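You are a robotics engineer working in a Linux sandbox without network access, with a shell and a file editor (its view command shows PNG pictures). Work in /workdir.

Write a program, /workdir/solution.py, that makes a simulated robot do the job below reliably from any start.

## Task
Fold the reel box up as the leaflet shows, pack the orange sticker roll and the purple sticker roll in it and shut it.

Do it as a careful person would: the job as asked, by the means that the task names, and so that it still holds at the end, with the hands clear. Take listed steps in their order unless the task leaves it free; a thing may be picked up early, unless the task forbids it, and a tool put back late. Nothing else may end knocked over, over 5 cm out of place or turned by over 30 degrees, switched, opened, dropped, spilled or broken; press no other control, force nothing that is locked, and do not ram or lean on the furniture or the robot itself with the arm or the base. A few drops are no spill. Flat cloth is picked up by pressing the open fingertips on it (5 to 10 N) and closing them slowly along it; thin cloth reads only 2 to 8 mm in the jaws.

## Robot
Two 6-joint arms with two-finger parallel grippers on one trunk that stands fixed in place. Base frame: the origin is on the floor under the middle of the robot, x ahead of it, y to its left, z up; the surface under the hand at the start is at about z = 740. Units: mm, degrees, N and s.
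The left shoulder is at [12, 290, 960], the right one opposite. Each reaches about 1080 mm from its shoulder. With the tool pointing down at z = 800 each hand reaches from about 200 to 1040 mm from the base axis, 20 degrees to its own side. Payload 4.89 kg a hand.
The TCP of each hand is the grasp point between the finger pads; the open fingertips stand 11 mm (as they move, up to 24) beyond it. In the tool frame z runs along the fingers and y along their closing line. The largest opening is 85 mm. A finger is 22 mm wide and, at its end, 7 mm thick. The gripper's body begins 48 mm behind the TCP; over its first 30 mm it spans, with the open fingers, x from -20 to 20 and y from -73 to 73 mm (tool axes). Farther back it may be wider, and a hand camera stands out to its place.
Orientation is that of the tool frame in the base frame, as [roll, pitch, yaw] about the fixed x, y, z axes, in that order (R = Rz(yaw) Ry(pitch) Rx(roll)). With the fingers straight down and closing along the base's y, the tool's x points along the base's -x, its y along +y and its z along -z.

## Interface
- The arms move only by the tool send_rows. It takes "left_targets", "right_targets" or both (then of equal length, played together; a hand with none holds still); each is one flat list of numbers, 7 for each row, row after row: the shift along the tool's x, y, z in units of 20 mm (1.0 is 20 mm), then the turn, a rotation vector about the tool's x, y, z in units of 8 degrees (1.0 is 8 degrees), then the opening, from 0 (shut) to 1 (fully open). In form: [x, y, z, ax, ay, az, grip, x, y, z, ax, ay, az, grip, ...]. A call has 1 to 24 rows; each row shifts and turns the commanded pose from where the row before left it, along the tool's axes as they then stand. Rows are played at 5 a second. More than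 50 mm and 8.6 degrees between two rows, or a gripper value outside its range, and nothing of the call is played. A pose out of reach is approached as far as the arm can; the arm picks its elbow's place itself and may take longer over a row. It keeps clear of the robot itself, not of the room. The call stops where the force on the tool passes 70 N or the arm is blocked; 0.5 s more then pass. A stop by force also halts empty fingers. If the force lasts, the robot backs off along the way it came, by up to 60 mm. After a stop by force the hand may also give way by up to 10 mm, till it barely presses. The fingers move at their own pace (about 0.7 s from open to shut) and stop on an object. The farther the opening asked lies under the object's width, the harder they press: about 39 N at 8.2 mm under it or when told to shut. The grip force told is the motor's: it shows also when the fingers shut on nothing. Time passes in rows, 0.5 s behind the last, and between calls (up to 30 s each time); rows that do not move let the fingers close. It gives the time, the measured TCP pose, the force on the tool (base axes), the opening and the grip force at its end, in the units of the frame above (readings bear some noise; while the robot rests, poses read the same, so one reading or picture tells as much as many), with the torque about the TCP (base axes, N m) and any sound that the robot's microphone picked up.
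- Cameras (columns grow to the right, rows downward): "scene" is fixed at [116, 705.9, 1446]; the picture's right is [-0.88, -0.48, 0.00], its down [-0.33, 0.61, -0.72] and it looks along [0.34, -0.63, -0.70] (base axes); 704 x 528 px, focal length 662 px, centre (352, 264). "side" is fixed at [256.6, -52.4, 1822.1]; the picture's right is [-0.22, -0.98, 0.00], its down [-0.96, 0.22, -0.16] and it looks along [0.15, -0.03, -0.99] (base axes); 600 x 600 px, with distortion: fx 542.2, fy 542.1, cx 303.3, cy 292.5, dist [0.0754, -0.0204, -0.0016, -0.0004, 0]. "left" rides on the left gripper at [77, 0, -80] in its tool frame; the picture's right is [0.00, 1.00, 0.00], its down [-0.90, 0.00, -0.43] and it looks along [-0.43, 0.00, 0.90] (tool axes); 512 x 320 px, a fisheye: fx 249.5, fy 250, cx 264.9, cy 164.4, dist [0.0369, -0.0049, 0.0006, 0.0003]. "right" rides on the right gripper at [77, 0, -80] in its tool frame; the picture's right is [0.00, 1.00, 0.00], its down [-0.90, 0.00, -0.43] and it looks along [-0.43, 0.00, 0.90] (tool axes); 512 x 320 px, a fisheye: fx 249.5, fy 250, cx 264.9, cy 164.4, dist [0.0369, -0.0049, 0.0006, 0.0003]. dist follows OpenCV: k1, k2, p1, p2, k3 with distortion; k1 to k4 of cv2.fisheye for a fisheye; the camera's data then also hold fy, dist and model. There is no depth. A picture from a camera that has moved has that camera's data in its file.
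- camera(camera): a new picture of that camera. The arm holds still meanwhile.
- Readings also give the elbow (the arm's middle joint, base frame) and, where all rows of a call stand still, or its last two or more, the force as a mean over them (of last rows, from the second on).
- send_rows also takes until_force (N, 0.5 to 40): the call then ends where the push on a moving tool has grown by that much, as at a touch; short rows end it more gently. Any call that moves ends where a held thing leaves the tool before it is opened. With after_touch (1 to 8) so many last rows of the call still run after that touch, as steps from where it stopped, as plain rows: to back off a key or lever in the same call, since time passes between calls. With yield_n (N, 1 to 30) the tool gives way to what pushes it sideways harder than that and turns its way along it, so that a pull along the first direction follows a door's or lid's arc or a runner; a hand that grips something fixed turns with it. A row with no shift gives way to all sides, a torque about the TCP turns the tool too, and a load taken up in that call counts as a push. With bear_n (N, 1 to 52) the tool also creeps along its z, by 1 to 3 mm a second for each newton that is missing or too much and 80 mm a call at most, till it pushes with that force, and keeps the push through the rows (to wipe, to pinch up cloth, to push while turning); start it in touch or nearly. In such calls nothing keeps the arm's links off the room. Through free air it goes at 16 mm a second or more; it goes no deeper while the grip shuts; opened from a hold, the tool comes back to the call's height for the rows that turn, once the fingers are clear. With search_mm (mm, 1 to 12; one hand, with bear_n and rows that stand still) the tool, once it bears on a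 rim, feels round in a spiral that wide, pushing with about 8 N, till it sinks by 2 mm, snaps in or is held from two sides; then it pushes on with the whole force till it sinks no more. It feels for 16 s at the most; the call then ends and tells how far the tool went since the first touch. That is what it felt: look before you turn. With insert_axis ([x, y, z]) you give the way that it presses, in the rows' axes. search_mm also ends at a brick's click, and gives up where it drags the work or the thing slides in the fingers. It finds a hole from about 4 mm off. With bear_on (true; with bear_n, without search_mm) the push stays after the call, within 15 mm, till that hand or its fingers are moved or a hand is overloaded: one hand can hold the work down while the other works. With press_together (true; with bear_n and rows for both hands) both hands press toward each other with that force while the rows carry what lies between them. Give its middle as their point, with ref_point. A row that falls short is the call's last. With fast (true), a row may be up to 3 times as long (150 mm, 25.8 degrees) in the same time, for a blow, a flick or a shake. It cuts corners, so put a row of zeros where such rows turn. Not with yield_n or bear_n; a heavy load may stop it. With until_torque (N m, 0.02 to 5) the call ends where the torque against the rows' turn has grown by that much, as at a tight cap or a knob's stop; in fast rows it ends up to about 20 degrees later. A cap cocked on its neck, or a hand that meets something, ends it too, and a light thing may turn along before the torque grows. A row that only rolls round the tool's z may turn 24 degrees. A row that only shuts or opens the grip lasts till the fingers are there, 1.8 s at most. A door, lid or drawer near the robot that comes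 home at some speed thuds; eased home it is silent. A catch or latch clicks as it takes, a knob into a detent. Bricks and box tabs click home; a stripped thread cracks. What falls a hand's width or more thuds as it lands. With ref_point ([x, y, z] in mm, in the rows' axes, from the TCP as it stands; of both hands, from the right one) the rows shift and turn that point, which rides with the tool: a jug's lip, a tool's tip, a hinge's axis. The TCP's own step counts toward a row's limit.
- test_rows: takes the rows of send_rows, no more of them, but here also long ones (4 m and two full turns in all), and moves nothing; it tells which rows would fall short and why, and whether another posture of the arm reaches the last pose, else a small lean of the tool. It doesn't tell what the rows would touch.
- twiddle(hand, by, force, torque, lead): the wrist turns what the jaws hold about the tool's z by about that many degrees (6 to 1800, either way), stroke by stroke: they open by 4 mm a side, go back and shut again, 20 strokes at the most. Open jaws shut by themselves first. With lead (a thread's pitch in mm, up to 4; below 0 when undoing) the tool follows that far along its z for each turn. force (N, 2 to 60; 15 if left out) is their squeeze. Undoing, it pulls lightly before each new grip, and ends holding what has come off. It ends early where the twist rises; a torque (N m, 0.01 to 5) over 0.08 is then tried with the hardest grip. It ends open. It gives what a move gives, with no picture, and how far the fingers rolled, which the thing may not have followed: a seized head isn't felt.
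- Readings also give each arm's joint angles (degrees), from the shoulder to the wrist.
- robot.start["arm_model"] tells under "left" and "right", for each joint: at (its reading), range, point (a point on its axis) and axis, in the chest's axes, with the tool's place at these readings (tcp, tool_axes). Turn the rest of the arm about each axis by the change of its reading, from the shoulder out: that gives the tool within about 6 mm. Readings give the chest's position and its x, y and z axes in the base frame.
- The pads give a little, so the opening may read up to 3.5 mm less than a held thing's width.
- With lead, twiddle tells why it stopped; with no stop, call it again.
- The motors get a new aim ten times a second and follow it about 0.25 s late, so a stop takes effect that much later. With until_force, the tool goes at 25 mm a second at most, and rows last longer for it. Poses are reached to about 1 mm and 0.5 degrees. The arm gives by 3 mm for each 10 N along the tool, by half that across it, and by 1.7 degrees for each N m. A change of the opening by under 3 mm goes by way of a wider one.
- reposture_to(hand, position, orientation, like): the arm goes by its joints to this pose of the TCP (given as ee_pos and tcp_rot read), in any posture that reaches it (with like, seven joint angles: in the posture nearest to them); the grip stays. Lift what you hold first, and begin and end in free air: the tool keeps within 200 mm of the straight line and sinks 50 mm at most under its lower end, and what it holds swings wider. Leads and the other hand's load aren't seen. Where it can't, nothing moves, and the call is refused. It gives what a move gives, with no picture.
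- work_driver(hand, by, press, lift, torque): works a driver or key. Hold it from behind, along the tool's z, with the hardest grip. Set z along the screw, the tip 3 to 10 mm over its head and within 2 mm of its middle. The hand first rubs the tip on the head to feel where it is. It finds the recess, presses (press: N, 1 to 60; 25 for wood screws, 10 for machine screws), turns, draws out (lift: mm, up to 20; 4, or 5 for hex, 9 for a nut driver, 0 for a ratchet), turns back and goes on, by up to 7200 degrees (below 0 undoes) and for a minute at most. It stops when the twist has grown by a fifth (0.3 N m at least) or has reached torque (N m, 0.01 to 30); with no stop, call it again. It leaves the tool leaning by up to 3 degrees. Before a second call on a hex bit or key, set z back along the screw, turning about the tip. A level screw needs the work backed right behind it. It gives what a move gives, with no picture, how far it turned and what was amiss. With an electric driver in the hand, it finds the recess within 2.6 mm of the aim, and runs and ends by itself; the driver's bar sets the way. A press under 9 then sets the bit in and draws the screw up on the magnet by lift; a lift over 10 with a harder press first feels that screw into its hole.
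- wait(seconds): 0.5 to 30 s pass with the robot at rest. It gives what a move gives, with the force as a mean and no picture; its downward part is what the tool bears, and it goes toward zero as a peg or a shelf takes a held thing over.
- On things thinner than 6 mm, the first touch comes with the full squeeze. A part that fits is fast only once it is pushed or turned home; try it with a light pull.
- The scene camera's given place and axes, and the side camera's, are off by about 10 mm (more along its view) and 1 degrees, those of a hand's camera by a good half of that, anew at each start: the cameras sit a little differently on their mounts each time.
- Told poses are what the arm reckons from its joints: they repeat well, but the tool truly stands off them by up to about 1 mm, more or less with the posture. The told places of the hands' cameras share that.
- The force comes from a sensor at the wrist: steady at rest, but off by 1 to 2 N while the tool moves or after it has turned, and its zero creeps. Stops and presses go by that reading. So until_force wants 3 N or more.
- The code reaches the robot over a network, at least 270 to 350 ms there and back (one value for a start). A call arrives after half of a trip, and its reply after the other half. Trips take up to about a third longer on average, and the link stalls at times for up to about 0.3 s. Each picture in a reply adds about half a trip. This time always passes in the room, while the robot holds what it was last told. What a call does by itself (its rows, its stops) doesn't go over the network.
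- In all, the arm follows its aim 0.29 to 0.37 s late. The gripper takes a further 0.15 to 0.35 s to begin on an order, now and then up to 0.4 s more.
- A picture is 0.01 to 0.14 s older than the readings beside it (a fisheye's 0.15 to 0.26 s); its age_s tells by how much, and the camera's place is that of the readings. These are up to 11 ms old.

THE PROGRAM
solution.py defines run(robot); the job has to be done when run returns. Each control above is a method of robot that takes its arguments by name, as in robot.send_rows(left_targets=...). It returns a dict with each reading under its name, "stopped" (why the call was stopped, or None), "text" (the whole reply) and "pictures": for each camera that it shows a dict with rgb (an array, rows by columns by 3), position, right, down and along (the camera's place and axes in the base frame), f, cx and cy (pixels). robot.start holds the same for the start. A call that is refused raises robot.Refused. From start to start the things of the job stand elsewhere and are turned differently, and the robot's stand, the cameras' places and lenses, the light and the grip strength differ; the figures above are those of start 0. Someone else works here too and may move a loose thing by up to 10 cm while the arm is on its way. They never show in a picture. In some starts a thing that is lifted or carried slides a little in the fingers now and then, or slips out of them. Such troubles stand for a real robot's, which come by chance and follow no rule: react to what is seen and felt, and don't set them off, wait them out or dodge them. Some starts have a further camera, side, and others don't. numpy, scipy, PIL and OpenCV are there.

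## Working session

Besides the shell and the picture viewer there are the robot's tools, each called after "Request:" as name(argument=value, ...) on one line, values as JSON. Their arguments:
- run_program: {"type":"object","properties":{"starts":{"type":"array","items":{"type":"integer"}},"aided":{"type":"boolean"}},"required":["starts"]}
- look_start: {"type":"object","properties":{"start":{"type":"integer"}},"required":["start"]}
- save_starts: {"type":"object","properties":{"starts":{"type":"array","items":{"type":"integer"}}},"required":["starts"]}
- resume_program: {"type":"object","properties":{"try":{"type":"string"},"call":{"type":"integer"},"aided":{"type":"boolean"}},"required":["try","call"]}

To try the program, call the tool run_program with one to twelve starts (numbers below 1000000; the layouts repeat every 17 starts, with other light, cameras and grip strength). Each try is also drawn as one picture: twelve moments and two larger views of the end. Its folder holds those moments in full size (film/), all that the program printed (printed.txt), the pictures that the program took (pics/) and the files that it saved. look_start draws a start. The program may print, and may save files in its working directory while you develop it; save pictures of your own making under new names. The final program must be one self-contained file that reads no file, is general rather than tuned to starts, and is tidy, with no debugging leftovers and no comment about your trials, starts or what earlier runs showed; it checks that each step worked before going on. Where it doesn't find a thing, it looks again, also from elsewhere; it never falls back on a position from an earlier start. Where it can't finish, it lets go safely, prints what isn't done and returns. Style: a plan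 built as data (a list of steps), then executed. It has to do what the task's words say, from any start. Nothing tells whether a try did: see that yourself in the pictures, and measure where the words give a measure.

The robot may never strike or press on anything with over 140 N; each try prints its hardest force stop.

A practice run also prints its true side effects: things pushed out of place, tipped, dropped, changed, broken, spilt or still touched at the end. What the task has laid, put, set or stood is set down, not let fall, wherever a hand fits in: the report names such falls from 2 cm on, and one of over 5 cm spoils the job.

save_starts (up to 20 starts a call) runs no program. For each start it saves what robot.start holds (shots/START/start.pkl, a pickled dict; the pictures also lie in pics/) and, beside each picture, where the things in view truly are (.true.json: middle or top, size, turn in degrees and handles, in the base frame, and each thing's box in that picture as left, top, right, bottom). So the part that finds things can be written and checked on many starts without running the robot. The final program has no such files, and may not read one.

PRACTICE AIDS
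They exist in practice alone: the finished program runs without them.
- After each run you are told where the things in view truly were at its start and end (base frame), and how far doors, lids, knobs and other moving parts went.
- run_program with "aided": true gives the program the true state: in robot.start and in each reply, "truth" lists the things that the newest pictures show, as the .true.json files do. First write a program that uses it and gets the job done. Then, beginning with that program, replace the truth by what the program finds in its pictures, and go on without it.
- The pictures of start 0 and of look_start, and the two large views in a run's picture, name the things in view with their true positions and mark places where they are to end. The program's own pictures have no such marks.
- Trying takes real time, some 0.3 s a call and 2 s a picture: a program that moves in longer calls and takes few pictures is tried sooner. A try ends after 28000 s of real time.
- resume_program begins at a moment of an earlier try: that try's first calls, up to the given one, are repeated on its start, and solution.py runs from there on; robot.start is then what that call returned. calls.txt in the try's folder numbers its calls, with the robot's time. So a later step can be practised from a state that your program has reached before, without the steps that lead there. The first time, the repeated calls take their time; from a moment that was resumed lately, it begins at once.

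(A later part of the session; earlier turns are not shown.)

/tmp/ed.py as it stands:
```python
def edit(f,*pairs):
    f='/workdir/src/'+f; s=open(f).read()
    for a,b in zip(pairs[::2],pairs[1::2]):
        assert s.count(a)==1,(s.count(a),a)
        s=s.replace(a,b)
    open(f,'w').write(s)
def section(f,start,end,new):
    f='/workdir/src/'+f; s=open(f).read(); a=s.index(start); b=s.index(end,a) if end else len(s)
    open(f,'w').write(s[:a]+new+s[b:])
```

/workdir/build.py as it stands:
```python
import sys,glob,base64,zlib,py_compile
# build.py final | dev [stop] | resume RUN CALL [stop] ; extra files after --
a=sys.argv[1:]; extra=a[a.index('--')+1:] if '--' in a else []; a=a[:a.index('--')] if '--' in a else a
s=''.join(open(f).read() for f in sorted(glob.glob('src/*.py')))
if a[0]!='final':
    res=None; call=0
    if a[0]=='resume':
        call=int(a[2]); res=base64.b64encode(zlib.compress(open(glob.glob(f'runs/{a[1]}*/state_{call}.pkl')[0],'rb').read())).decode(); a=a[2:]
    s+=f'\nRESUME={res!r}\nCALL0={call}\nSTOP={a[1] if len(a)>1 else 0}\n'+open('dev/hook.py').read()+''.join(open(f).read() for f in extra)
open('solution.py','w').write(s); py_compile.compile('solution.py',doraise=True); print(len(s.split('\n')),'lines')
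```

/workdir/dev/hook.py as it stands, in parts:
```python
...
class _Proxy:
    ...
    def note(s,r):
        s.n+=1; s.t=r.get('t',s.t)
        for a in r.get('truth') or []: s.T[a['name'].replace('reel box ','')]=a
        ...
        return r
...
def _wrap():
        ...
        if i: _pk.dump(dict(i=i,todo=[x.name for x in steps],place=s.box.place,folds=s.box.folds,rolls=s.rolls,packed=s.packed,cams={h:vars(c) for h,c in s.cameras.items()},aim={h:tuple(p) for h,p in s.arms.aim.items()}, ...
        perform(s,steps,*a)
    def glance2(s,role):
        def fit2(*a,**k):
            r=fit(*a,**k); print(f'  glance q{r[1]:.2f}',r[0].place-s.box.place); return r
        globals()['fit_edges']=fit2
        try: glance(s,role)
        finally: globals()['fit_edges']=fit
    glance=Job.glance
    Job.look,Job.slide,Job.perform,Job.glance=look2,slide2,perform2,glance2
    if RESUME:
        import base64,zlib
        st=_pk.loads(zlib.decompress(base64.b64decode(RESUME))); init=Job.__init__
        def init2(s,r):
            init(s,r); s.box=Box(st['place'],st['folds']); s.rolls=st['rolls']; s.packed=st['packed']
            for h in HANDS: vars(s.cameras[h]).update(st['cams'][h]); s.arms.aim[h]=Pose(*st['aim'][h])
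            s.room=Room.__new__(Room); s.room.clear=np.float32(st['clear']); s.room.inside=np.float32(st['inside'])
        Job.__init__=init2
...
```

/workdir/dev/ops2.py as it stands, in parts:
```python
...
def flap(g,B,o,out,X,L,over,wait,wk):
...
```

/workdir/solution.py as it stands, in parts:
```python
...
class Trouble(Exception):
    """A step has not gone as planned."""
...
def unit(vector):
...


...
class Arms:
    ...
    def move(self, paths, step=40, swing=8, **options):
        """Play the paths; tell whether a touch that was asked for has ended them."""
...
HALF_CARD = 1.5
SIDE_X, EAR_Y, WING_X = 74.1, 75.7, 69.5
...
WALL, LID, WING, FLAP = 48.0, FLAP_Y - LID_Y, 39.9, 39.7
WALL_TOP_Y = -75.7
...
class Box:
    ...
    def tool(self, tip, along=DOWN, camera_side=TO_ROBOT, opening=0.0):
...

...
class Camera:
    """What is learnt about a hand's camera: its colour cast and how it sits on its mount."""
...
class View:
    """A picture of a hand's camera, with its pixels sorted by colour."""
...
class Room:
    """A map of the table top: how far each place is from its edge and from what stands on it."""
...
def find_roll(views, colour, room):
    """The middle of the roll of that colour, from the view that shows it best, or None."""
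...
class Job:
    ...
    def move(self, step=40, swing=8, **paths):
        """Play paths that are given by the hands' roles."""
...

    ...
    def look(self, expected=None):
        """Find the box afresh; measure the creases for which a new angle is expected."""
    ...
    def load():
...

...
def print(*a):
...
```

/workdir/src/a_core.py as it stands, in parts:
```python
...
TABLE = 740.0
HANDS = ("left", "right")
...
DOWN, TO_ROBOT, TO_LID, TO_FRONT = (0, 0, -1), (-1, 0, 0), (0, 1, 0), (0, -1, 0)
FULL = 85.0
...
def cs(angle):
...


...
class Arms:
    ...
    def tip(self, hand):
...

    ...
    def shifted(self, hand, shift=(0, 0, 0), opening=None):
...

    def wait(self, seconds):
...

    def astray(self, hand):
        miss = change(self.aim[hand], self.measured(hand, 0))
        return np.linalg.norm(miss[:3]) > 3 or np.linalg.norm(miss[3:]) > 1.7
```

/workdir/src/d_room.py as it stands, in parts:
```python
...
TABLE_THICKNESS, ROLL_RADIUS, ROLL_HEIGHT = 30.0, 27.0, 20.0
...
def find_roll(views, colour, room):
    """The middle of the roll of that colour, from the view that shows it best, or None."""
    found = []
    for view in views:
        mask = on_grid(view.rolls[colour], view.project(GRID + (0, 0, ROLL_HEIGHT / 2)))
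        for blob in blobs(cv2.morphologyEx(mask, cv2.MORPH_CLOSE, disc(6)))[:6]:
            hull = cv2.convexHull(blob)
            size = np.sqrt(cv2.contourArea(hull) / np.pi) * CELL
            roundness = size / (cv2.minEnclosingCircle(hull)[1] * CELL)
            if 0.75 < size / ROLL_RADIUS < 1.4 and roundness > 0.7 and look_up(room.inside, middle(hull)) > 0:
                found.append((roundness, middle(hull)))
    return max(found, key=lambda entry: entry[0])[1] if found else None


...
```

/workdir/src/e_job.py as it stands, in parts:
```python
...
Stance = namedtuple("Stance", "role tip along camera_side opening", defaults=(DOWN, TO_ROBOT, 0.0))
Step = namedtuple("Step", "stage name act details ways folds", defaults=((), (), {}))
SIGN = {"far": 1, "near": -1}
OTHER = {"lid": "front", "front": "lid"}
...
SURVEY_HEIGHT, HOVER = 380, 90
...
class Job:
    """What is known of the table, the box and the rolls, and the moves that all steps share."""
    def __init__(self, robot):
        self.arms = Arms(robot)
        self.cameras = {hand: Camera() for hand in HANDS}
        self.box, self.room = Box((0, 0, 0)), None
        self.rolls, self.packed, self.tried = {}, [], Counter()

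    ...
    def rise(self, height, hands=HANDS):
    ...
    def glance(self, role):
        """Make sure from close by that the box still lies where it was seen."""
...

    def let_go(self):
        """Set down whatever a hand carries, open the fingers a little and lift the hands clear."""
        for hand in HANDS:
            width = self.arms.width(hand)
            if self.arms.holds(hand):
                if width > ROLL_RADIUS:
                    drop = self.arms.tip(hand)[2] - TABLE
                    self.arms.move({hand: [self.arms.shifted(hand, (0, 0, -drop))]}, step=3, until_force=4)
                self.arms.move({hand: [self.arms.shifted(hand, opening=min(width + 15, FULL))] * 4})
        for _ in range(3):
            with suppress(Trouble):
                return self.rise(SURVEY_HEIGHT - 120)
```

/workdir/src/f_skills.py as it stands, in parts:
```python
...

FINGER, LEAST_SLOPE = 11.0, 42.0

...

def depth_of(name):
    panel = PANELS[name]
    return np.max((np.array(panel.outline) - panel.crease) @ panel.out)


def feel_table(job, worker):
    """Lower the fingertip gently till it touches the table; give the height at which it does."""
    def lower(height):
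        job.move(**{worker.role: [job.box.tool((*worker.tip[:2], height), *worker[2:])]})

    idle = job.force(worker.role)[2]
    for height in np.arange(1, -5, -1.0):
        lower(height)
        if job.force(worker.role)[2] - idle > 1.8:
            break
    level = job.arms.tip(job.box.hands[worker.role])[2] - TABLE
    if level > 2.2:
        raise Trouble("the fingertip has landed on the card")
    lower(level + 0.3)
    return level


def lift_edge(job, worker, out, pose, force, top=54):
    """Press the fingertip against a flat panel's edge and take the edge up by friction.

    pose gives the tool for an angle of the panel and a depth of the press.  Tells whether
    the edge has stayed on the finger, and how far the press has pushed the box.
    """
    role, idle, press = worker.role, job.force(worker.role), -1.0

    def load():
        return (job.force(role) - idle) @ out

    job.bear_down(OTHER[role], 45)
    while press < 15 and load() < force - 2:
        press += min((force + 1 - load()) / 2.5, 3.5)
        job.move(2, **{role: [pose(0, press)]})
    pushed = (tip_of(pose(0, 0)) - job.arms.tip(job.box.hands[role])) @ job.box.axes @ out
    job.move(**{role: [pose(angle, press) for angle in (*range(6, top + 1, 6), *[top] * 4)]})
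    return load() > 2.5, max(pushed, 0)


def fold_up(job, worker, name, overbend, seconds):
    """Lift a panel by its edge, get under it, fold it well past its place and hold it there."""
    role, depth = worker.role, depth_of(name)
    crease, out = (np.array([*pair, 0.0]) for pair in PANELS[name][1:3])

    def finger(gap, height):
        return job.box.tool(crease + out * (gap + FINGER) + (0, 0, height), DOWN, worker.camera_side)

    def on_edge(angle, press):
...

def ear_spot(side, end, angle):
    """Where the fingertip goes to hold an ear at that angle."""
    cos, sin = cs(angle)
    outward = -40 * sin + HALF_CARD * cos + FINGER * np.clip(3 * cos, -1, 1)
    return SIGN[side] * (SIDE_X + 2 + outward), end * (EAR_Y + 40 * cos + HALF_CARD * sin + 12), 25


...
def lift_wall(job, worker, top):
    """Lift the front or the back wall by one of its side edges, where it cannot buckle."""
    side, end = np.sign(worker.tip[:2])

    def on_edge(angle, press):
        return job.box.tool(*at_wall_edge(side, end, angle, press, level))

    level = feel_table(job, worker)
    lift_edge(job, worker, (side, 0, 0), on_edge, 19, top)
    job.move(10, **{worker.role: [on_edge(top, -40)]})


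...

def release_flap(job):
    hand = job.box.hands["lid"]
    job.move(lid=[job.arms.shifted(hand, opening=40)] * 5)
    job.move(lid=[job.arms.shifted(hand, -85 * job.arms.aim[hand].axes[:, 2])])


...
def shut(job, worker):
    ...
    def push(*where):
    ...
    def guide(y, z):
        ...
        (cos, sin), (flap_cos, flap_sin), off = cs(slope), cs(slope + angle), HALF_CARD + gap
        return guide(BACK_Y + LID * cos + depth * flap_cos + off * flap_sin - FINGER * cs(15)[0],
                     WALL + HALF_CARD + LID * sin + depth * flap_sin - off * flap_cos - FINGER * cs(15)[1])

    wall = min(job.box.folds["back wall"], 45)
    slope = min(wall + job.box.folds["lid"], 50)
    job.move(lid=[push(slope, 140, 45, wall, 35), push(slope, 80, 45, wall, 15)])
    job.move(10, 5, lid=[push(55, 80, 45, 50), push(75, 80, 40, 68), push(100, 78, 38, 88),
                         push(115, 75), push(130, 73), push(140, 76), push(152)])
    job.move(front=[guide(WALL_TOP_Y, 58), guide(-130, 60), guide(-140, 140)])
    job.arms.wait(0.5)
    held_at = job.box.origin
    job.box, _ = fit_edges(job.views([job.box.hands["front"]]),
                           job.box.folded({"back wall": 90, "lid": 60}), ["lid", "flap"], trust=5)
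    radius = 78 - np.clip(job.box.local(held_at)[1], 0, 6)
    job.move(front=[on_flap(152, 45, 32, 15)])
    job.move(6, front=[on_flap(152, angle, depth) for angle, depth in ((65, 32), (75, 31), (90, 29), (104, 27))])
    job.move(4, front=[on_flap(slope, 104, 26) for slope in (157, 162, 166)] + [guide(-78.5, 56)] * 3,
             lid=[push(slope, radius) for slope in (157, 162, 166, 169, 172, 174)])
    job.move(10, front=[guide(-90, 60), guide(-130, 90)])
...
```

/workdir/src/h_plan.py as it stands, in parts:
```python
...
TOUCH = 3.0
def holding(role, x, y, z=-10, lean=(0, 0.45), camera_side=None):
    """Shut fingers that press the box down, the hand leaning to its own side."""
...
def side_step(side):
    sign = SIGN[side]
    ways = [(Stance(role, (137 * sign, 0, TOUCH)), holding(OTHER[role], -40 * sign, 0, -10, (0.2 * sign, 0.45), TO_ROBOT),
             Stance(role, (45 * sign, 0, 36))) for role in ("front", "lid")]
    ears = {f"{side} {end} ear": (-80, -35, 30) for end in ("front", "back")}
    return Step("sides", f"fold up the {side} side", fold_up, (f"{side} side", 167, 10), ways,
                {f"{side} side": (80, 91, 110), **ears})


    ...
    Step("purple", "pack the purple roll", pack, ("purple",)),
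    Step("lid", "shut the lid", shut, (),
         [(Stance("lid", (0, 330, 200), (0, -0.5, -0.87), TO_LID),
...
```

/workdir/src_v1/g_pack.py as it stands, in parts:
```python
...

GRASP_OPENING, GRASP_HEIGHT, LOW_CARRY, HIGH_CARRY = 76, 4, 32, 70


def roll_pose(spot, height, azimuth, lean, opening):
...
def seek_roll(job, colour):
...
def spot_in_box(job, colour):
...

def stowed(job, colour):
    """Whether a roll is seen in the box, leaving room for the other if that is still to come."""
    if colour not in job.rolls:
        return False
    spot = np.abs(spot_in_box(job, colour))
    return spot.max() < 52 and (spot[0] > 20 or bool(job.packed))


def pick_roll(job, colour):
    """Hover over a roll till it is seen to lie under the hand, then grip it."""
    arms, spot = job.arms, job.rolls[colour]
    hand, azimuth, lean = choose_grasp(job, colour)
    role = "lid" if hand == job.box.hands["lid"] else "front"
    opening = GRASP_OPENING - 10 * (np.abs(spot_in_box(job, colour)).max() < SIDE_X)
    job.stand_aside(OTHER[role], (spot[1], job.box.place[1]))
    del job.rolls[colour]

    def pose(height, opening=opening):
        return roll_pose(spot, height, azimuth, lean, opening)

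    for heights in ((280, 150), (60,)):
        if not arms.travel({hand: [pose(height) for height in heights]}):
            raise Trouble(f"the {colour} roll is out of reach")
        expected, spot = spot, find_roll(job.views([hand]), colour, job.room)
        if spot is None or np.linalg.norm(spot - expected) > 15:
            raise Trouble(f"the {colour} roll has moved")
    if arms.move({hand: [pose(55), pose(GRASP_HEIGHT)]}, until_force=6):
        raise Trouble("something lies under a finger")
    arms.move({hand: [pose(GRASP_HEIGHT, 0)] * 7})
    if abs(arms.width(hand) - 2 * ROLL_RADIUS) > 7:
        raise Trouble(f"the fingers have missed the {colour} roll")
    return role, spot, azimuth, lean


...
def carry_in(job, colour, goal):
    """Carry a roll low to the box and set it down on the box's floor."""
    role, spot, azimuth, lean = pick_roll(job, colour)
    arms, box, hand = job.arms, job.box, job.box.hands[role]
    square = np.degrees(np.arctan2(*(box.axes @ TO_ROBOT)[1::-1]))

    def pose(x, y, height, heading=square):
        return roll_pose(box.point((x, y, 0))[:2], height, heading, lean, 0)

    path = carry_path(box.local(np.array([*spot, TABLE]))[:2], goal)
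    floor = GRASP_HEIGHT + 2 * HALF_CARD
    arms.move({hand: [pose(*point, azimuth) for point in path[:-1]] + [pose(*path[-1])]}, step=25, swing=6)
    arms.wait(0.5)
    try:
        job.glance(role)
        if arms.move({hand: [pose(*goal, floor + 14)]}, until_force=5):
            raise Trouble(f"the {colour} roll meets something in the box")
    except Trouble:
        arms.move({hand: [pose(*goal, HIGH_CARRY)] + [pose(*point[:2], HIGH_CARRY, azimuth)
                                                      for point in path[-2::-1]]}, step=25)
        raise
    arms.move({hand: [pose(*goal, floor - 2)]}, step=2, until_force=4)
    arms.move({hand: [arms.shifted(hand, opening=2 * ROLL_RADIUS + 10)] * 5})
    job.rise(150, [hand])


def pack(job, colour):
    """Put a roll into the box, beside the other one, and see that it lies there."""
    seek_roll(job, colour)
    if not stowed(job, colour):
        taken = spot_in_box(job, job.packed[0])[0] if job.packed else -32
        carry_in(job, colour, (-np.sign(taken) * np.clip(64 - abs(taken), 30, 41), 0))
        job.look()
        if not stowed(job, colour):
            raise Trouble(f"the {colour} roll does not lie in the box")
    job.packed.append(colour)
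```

```bash
cd /workdir && cat runs/059_start53/log.txt | cut -c1-220; ls runs/059_start53/pics runs/059_start53/film
```

```text
# 19 shut the lid call 346 t 732 [84.]
     347 l [ -0.3 329.5 220.6] e[-0.4 -0.4  0.5] F[-3.  1. -3.] w0 r [  0.1 -76.2  90.8] e[0.1 0.4 0.8] F[-2. -2.  2.] w0 lf=53 llw=98 rlw=97 wt=90 fw=89 iw=90 lfe=90 rfe=90 bw=36 ls=92 rs=92 lbe=92 rbe=90 box=(592, 87)
  glance q0.86 [ 0.6 -2.4  0.1]
     350 l [ -0.  329.6 219.2] e[ 0.1 -0.3 -0.9] F[-0.  0. -1.] w0 r [  0.4 -76.3  60.4] e[0.4 0.2 0.4] F[ 1. -0. -0.] w0 
     351 l [ -0.3 330.1 200.2] e[-0.2  0.2  0.1] F[ 1.  1. -0.] w0 r [  0.3 -76.1  50.5] e[ 0.3  0.2 10.4] F[-6. -0. 25.] w0 
     352 l [ -1.5 261.8  71.1] e[-1.5 -0.5  0.8] F[ 1.  1. -1.] w0 
     353 l [ -0.6 201.6  52.8] e[-0.6  0.   0. ] F[ 1.  1. -1.] w0 
     354 l [ -0.7 165.4  95.3] e[-0.7  0.7  0.1] F[ 0.  1. -2.] w0 l=1 bw=53
     355 l [ -0.8 128.1 115.9] e[-0.8  0.6  0. ] F[ 1.  1. -1.] w0 l=3 bw=71
     356 l [ -1.   78.2 120. ] e[-1.   1.   0.1] F[ 1.  2. -1.] w0 l=8 bw=90 box=(593, 87)
     357 l [ -0.7  58.  112.1] e[-0.7  0.8  0.7] F[ 1.  2. -0.] w0 l=24 bw=91
     358 l [ -0.8  42.6 100.1] e[-0.8  0.9  0.4] F[1. 2. 0.] w0 l=39
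     359 l [-1.1 31.1 92.9] e[-1.   0.8  0.1] F[-0.  1. -0.] w0 l=49
     360 l [-0.3 24.8 86.9] e[-0.3  3.5  2.9] F[-1. 10.  6.] w0 lf=51 l=57 rbe=92
     361 r [ -0.2 -78.6  57. ] e[-0.1 -3.  -1. ] F[ 2. -9. -3.] w0 lf=56 l=53 box=(594, 85)
     362 r [   0.1 -129.5   60.6] e[0.1 0.5 0.6] F[-0. -1. -1.] w0 lf=46 l=60
     363 r [   0.3 -140.1  140.1] e[0.3 0.  0.1] F[ 0.  0. -2.] w0 
     366 r [  0.2 -97.4 122.2] e[ 0.3  0.5 -0.3] F[ 1. -1. -1.] w0 
     367 r [  0.4 -88.5  98.6] e[0.4 0.3 0.5] F[-0. -1.  0.] w0 lf=65 l=61 bw=90 rbe=90 box=(593, 86)
     368 r [  0.  -84.6  94.5] e[0. 0. 0.] F[ 1. -1.  0.] w0 lf=72 l=62
     369 r [  0.5 -77.5  91.6] e[ 0.5 -0.2  0.4] F[ 0. -2. -0.] w0 lf=85 bw=89
     370 r [ -0.  -70.8  89.9] e[-0.  -0.3 -0.4] F[-0. -3. -1.] w0 lf=98
     371 r [  0.3 -78.3  55.4] e[ 0.3  0.3 -0.6] F[ 0. -1. -1.] w0 l [-0.2 15.6 68.6] e[-0.3  2.1  4.8] F[ 0.  7. 12.] w0 lf=97 l=78 bw=91 box=(594, 86)
     372 r [  0.2 -89.8  59.8] e[ 0.2  0.3 -0.2] F[ 0.  0. -1.] w0 
     373 r [   0.3 -130.2   90.5] e[ 0.3 -0.1  0.5] F[ 1. -0. -1.] w0 bw=90
     374 l [-0.2 14.8 68.3] e[-0.2  2.5  8.4] F[-1.  8. 20.] w0 bw=91
     375 l [-0.1 14.4 68. ] e[-0.2  3.1 11.5] F[-3. 11. 30.] w0 rbe=91 box=(595, 86)
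     377 l [-0.3 18.  77.2] e[-0.3  0.8 -0.1] F[ 1.  0. -1.] w0 lf=92 l=80 bw=86 lbe=90 rbe=90 box=(595, 85)
     378 l [-0.5 18.1 90.1] e[-0.5  0.9  0. ] F[ 1.  1. -1.] w0 
  look q0.99 [594.7  85.2  21.5] [-0.3  0.2  0.5] bw=88/86 l=80/80 f=88/92
Trouble with 'shut the lid': the lid stands at 80 degrees
Not done: shut the lid
runs/059_start53/film:
00_0s.png
01_35s.png
02_58s.png
03_99s.png
04_132s.png
05_195s.png
06_246s.png
07_341s.png
08_432s.png
09_598s.png
10_702s.png
11_785s.png

runs/059_start53/pics:
396_right.json
396_right.png
399_left.json
399_left.png
416_right.json
416_right.png
433_left.json
433_left.png
434_right.json
434_right.png
```

```bash
cd /workdir && python3 build.py final >/dev/null && cp solution.py /tmp/sol.py && cat > /tmp/t11.py <<'EOF'
import sys,glob,json,pickle,numpy as np
sys.path.insert(0,'/tmp'); from sol import *
from PIL import Image
np.set_printoptions(precision=1,suppress=True)
T={39:[(451,8),(745,-85)],40:[(533,25),(595,-106)],45:[(419,-134),(613,-18)],38:[(498,-54),(636,-109)],51:[(436,-152),(472,-287)],53:[(796,-81),(866,-169)]}
for s,tr in T.items():
    d=f'runs/058_start{s}'; st=pickle.load(open(sorted(glob.glob(d+'/state_*.pkl'),key=lambda f:int(f.split('_')[-1][:-4]))[-1],'rb'))
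    room=Room.__new__(Room); room.inside=np.float32(st['inside'])
    for f in sorted(glob.glob(d+'/pics/*_*t.json')):
        j=json.load(open(f)); hand=f.split('_')[-1][:-5]
        pos=np.array(j['position'])
        near=[t for t in tr if np.linalg.norm(pos[:2]-t)<115]
        if not near or pos[2]>1030 or int(f.split('/')[-1][:3])<320: continue
        c=Camera(); vars(c).update(st['cams'][hand]); j['rgb']=np.array(Image.open(f[:-5]+'.png').convert('RGB'))
        v=View(j,c)
        for col in v.rolls:
            p=find_roll([v],col,room)
            if p is None: continue
            t=min(tr,key=lambda t:np.linalg.norm(p-t))
            if np.linalg.norm(p-t)>15 or t not in near: continue
            a=unit(np.array(t)-pos[:2]); print(s,f.split('/')[-1],col,'H',round(pos[2]-740),'d',round(np.linalg.norm(t-pos[:2])),'err along/across',np.array([(p-t)@a,a[0]*(p-t)[1]-a[1]*(p-t)[0]]))
EOF
python3 /tmp/t11.py
```

```text
39 356_left.json orange H 251 d 77 err along/across [2.3 0.3]
39 359_left.json orange H 162 d 75 err along/across [3.4 0.5]
39 378_right.json purple H 232 d 92 err along/across [ 3.5 -0.3]
39 381_right.json purple H 142 d 91 err along/across [4.6 0.1]
40 357_left.json orange H 251 d 78 err along/across [ 2.1 -0.7]
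40 360_left.json orange H 161 d 74 err along/across [ 4.2 -0.1]
40 379_right.json purple H 252 d 80 err along/across [1.7 0.1]
40 383_right.json purple H 161 d 76 err along/across [3.  0.2]
45 399_right.json orange H 250 d 77 err along/across [2.5 0.6]
45 402_right.json orange H 161 d 75 err along/across [3.8 0.8]
45 421_right.json purple H 233 d 92 err along/across [3.3 0.4]
45 424_right.json purple H 143 d 92 err along/across [3.9 0.4]
38 376_right.json orange H 250 d 78 err along/across [0.4 0.2]
38 379_right.json orange H 160 d 76 err along/across [2.7 0.3]
38 398_right.json purple H 250 d 76 err along/across [ 2.7 -0.2]
38 401_right.json purple H 160 d 75 err along/across [5.1 1. ]
51 372_right.json orange H 248 d 77 err along/across [1.7 0.1]
51 375_right.json orange H 158 d 76 err along/across [2.9 0.1]
51 394_right.json purple H 250 d 78 err along/across [2.3 0.6]
51 397_right.json purple H 159 d 74 err along/across [2.9 0.7]
53 356_right.json orange H 251 d 76 err along/across [ 2.3 -1.4]
53 359_right.json orange H 160 d 75 err along/across [ 2.9 -1.6]
53 378_right.json purple H 251 d 74 err along/across [ 2.4 -1.1]
53 382_right.json purple H 160 d 75 err along/across [ 3.7 -1. ]
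```

```bash
cd /workdir && python3 - <<'EOF'
import sys; sys.path.insert(0,'/tmp')
from ed import *
edit('d_room.py','GRID + (0, 0, ROLL_HEIGHT / 2)','GRID + (0, 0, 0.9 * ROLL_HEIGHT)')
section('g_pack.py','def stowed(job, colour):','def pick_roll','''def free_spot(job):
    """The spot on the box's floor that is clearest of a packed roll, the wings and the flap; and by how much."""
    taken = spot_in_box(job, job.packed[0]) if job.packed else (-26, -17)
    spots = np.mgrid[-36:37, -24:25].reshape(2, -1).T
    gaps = np.minimum((ROLL_LIMITS - np.abs(spots)).min(axis=1), np.linalg.norm(spots - taken, axis=1) - 2 * ROLL_RADIUS)
    return spots[np.argmax(gaps)], gaps.max()


def stowed(job, colour):
    """Whether a roll is seen in the box, out of the way of the wings and the flap."""
    return colour in job.rolls and np.all(np.abs(spot_in_box(job, colour)) < np.add(ROLL_LIMITS, (2, 10)))


''')
section('g_pack.py','def pack(job, colour):',None,'''def pack(job, colour):
    """Put a roll into the box and see that it lies there, with room for the other one."""
    seek_roll(job, colour)
    if not stowed(job, colour) or crowds(job, colour):
        carry_in(job, colour, free_spot(spot_in_box(job, job.packed[0]) if job.packed else (-26, -17))[0])
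        job.look()
        if not stowed(job, colour) or crowds(job, colour):
            raise Trouble(f"the {colour} roll does not lie well in the box")
    job.packed.append(colour)
''')
section('g_pack.py','def free_spot(job):','def pick_roll','''def free_spot(taken):
    """The spot on the box's floor that is clearest of a roll at taken, the wings and the flap; and by how much."""
    spots = np.mgrid[-36:37, -24:25].reshape(2, -1).T
    gaps = np.minimum(np.min(ROLL_LIMITS - np.abs(spots), axis=1),
                      np.linalg.norm(spots - taken, axis=1) - 2 * ROLL_RADIUS)
    return spots[np.argmax(gaps)], gaps.max()


def stowed(job, colour):
    """Whether a roll is seen in the box, out of the lid's way and leaving room for one that is still to come."""
    if colour not in job.rolls:
        return False
    spot = spot_in_box(job, colour)
    return np.all(np.abs(spot) < np.add(ROLL_LIMITS, (2, 10))) and (bool(job.packed) or free_spot(spot)[1] > 3)


''')
edit('g_pack.py','''    if not stowed(job, colour) or crowds(job, colour):
        carry_in''','''    if not stowed(job, colour):
        carry_in''','if not stowed(job, colour) or crowds(job, colour):','if not stowed(job, colour):',
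'GRASP_OPENING, GRASP_HEIGHT, LOW_CARRY, HIGH_CARRY = 76, 4, 32, 70\n','GRASP_OPENING, GRASP_HEIGHT, LOW_CARRY, HIGH_CARRY = 76, 4, 32, 70\nROLL_LIMITS = (34, 25)\n')
edit('f_skills.py','push(130, 73), push(140, 76), push(152)])','push(130, 73), push(140, 76), push(146)])',
'''    job.move(front=[guide(WALL_TOP_Y, 58), guide(-130, 60), guide(-140, 140)])
''','''    job.move(front=[guide(WALL_TOP_Y, 58), guide(-130, 60), guide(-140, 140)])
    job.move(5, lid=[push(152)])
''')
EOF
python3 build.py final >/dev/null && cp solution.py /tmp/sol.py && python3 /tmp/t11.py | awk '{print $1,$3,$5,$7,$10,$11,$12}' | tr '\n' ';'; python3 -c "
import sys; sys.path.insert(0,'/tmp'); from sol import *
for t in [(-26,-17),(26,17),(23,17),(26,14),(20,20),(15,10),(0,20),(33,0)]: print(t,free_spot(t))"; tail -c 300 src/g_pack.py
```

```text
39 orange 251 77 [-0.5 0. ];39 orange 162 75 [-0.7 0.3] ;39 purple 232 92 [0.2 0.3] ;39 purple 142 91 [-1.2 0.4] ;40 orange 251 78 [-0.4 -0.7] ;40 orange 161 74 [-0.5 -0.6] ;40 purple 252 80 [-0.6 0.4] ;40 purple 161 76 [-1.5 0.6] ;45 orange 250 77 [0.2 0.6] ;45 orange 161 75 [-0.5 1.2] ;45 purple 233 92 [-0.4 0.3] ;45 purple 143 92 [-1.3 0.9] ;38 orange 250 78 [-1.7 0.1] ;38 orange 160 76 [-0.8 0.5] ;38 purple 250 76 [0.1 0.2] ;38 purple 160 75 [0.9 0.3] ;51 orange 248 77 [-0.8 0.9] ;51 orange 158 76 [-0.4 1.1] ;51 purple 250 78 [-0.6 1. ];51 purple 159 74 [-0.8 1.3] ;53 orange 251 76 [-0.3 -0.9] ;53 orange 160 75 [-0.2 -0.9] ;53 purple 251 74 [ 0.5 -0.5];53 purple 160 75 [-0.4 -0.7] ;(-26, -17) (array([26, 17]), np.float64(8.0))
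(26, 17) (array([-26, -17]), np.float64(8.0))
(23, 17) (array([-27, -18]), np.float64(7.0))
(26, 14) (array([-27, -18]), np.float64(7.0))
(20, 20) (array([-27, -18]), np.float64(6.440052945046304))
(15, 10) (array([-31, -22]), np.float64(2.0357029044876))
(0, 20) (array([-33, -24]), np.float64(1.0))
(33, 0) (array([-26, -17]), np.float64(7.400325732035007))
   if not stowed(job, colour):
        carry_in(job, colour, free_spot(spot_in_box(job, job.packed[0]) if job.packed else (-26, -17))[0])
        job.look()
        if not stowed(job, colour):
            raise Trouble(f"the {colour} roll does not lie well in the box")
    job.packed.append(colour)
```

```bash
cd /workdir && python3 - <<'EOF'
import sys; sys.path.insert(0,'/tmp')
from ed import *
edit('d_room.py','0.9 * ROLL_HEIGHT','0.85 * ROLL_HEIGHT')
edit('g_pack.py','ROLL_LIMITS = (34, 25)','ROLL_LIMITS = (34, 18)','np.add(ROLL_LIMITS, (2, 10))','np.add(ROLL_LIMITS, (2, 17))','(-26, -17)','(-28, -12)','np.mgrid[-36:37, -24:25]','np.mgrid[-34:35, -18:19]',
'''    try:
        job.glance(role)
''','''    try:
        if arms.astray(hand):
            raise Trouble("the box is out of reach")
        job.glance(role)
''', 'free_spot(spot)[1] > 3','free_spot(spot)[1] > 2')
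EOF
grep -l "has moved" runs/*/log.txt | head -20; grep -h "has moved" runs/*/log.txt | sort | uniq -c; ls runs | wc -l; awk 'length>120 {print FILENAME": "FNR": "length}' src/*.py; cat runs/058_start53/printed.txt | head -20; ls runs/058_start53
```

```text
runs/040_start0/log.txt
runs/040_start11/log.txt
runs/040_start4/log.txt
runs/057_start34/log.txt
runs/057_start38/log.txt
runs/057_start39/log.txt
runs/057_start40/log.txt
      6 Trouble with 'fold up the front wall': the box has moved
      6 Trouble with 'pack the orange roll': the box has moved
      3 Trouble with 'pack the orange roll': the orange roll has moved
      3 Trouble with 'shut the lid': the box has moved
84
src/h_plan.py: 21: 122
Trouble with 'shut the lid': the back wall stands at 48 degrees
Trouble with 'shut the lid': the back wall stands at 48 degrees
Trouble with 'shut the lid': the back wall stands at 50 degrees
Trouble with 'shut the lid': stopped in row 23 (left hand): the force on the tool passed its limit at 76 N (the readings are from after the stop); the commanded pose is now the measured one
Trouble with 'shut the lid': stopped in row 21 (right hand): the force on the tool passed its limit at 70 N (the readings are from after the stop); the commanded pose is now the measured one
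Not done: shut the lid
calls.txt
film
film.png
log.txt
pics
printed.txt
solution.py
state_109.pkl
state_137.pkl
state_148.pkl
state_159.pkl
state_181.pkl
state_194.pkl
state_20.pkl
state_212.pkl
state_233.pkl
state_251.pkl
state_269.pkl
state_287.pkl
state_304.pkl
state_325.pkl
state_346.pkl
state_373.pkl
state_399.pkl
state_425.pkl
state_437.pkl
state_44.pkl
state_70.pkl
state_83.pkl
state_96.pkl
```

```bash
cd /workdir && python3 - <<'EOF'
import sys; sys.path.insert(0,'/tmp')
from ed import *
section('f_skills.py','def depth_of(name):','def feel_table','')
section('f_skills.py','def fold_up(','def ear_spot','''def fold_side(job, worker, side):
    """Lift a side by its edge, get under it, fold it well past upright and hold it there."""
    role, crease = worker.role, SIDE_X

    def finger(gap, height):
        return job.box.tool((SIGN[side] * (crease + FINGER + gap), 0, height), DOWN, worker.camera_side)

    def on_edge(angle, press):
        cos, sin = cs(angle)
        return finger((WALL - press) * cos, level + (WALL - 4) * sin)

    def under_edge(angle):
        cos, sin = cs(angle)
        return finger((WALL - 3) * cos + HALF_CARD * sin, max((WALL - 5) * sin - 2, level + 1.5))

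    def on_face(angle):
        cos, sin = cs(angle)
        return finger((WALL if angle < 90 else WALL - 6) * cos + HALF_CARD * sin,
                      (WALL - 6) * sin + HALF_CARD * (1 - cos))

    level = feel_table(job, worker)
    for _ in range(3 if job.box.folds[f"{side} side"] < 14 else 0):
        lifted, pushed = lift_edge(job, worker, (SIGN[side], 0, 0), on_edge, 54)
        crease -= 0.8 * pushed
        job.move(**{role: [finger(WALL / 2, WALL + 4), finger(WALL + 8, WALL), finger(WALL + 8, 12)]})
        job.move(3, **{role: [finger(WALL + 5, level + 1.5)]})
        if lifted:
            break
    job.move(**{role: [under_edge(angle) for angle in range(0, 49, 8)]
                + [on_face(angle) for angle in np.linspace(60, 167, 14)]})
    job.arms.wait(10)
    job.move(**{role: [on_face(angle) for angle in np.linspace(140, 50, 6)] + [finger(40, HOVER)]})


''')
edit('f_skills.py','def lift_edge(job, worker, out, pose, force, top=54):','def lift_edge(job, worker, out, pose, top):',
'''edge and take the edge up by friction.
''','''edge and take the edge up by friction, to the angle top.
''',
'''    while press < 15 and load() < force - 2:
        press += min((force + 1 - load()) / 2.5, 3.5)''','''    while press < 15 and load() < EDGE_PRESS - 3:
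        press += min((EDGE_PRESS - load()) / 2.5, 3.5)''',
'lift_edge(job, worker, (side, 0, 0), on_edge, 19, top)','lift_edge(job, worker, (side, 0, 0), on_edge, top)',
'FINGER, LEAST_SLOPE = 11.0, 42.0','FINGER, EDGE_PRESS, LEAST_SLOPE = 11.0, 20.0, 42.0',
'''def release_flap(job):
    hand = job.box.hands["lid"]
    job.move(lid=[job.arms.shifted(hand, opening=40)] * 5)
    job.move(lid=[job.arms.shifted(hand, -85 * job.arms.aim[hand].axes[:, 2])])
''','''def release_flap(job):
    job.arms.release(job.box.hands["lid"], 40, 85)
''')
edit('a_core.py','''    def astray(self, hand):''','''    def release(self, hand, opening, distance):
        """Open the fingers, then draw them back along their own length."""
        self.move({hand: [self.shifted(hand, opening=opening)] * 5})
        self.move({hand: [self.shifted(hand, -distance * self.aim[hand].axes[:, 2])]})

    def astray(self, hand):''')
section('e_job.py','    def let_go(self):',None,'''    def let_go(self):
        """Set down whatever a hand carries, open the fingers a little and lift the hands clear."""
        arms = self.arms
        for hand in filter(arms.holds, HANDS):
            width, height = arms.width(hand), arms.tip(hand)[2] - TABLE
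            with suppress(Trouble):
                if width > ROLL_RADIUS:
                    arms.move({hand: [arms.shifted(hand, (0, 0, -height))]}, step=3, until_force=4)
            with suppress(Trouble):
                arms.release(hand, min(width + 12, FULL), 70)
        for _ in range(3):
            with suppress(Trouble):
                return self.rise(SURVEY_HEIGHT - 120)
''')
edit('e_job.py','self.rolls, self.packed, self.tried = {}, [], Counter()','self.rolls, self.packed, self.tried = {}, set(), Counter()')
edit('g_pack.py','''    return np.all(np.abs(spot) < np.add(ROLL_LIMITS, (2, 17))) and (bool(job.packed) or free_spot(spot)[1] > 2)''',
'''    return np.all(np.abs(spot) < np.add(ROLL_LIMITS, (2, 17))) and (job.packed - {colour} or free_spot(spot)[1] > 2)''',
'''    arms.move({hand: [arms.shifted(hand, opening=2 * ROLL_RADIUS + 10)] * 5})
    job.rise(150, [hand])
''','''    arms.move({hand: [arms.shifted(hand, opening=2 * ROLL_RADIUS + 10)] * 5})
    job.rise(150, [hand])
''')
section('g_pack.py','def pack(job, colour):',None,'''def pack(job, *colours):
    """Put these rolls into the box, unless they are seen to lie well in it already."""
    for colour in colours:
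        seek_roll(job, colour)
        if not stowed(job, colour):
            job.packed.discard(colour)
            carry_in(job, colour, free_spot(spot_in_box(job, *job.packed) if job.packed else KEPT_FREE)[0])
            job.look()
            if not stowed(job, colour):
                raise Trouble(f"the {colour} roll does not lie well in the box")
        job.packed.add(colour)
''')
edit('g_pack.py','ROLL_LIMITS = (34, 18)','ROLL_LIMITS, KEPT_FREE = (34, 18), (-28, -12)')
edit('h_plan.py','''    ways = [(Stance(role, (137 * sign, 0, TOUCH)), holding(OTHER[role], -40 * sign, 0, -10, (0.2 * sign, 0.45), TO_ROBOT),
''','''    ways = [(Stance(role, (137 * sign, 0, TOUCH)),
             holding(OTHER[role], -40 * sign, 0, -10, (0.2 * sign, 0.45), TO_ROBOT),
''','fold_up, (f"{side} side", 167, 10), ways,','fold_side, (side,), ways,',
'''    Step("lid", "shut the lid"''','''    Step("contents", "see that both rolls lie well in the box", pack, ("orange", "purple")),
    Step("lid", "shut the lid"''')
s=open('/workdir/dev/hook.py').read()
s=s.replace("s.packed=st['packed']","s.packed=set(st['packed'])")
s=s.replace("    glance=Job.glance\n","""    glance=Job.glance; note=Job.note_rolls
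    def note2(s,v):
        old=dict(s.rolls); f=note(s,v)
        for c,p in f.items():
            if c not in old and s.box.folds['flap']>20: print('  roll',c,spot_in_box(s,c))
            elif c in old and np.linalg.norm(p-old[c])>20 and c not in s.packed: print('  roll',c,'jumped',old[c],p)
        return f
    Job.note_rolls=note2
""")
open('/workdir/dev/hook.py','w').write(s)
EOF
awk 'length>120 {print FILENAME": "FNR": "length}' src/*.py; python3 build.py final; python3 -m pyflakes solution.py 2>&1 | head; python3 build.py dev
```

```text
1395 lines
python3.13: No module named pyflakes
1469 lines
```

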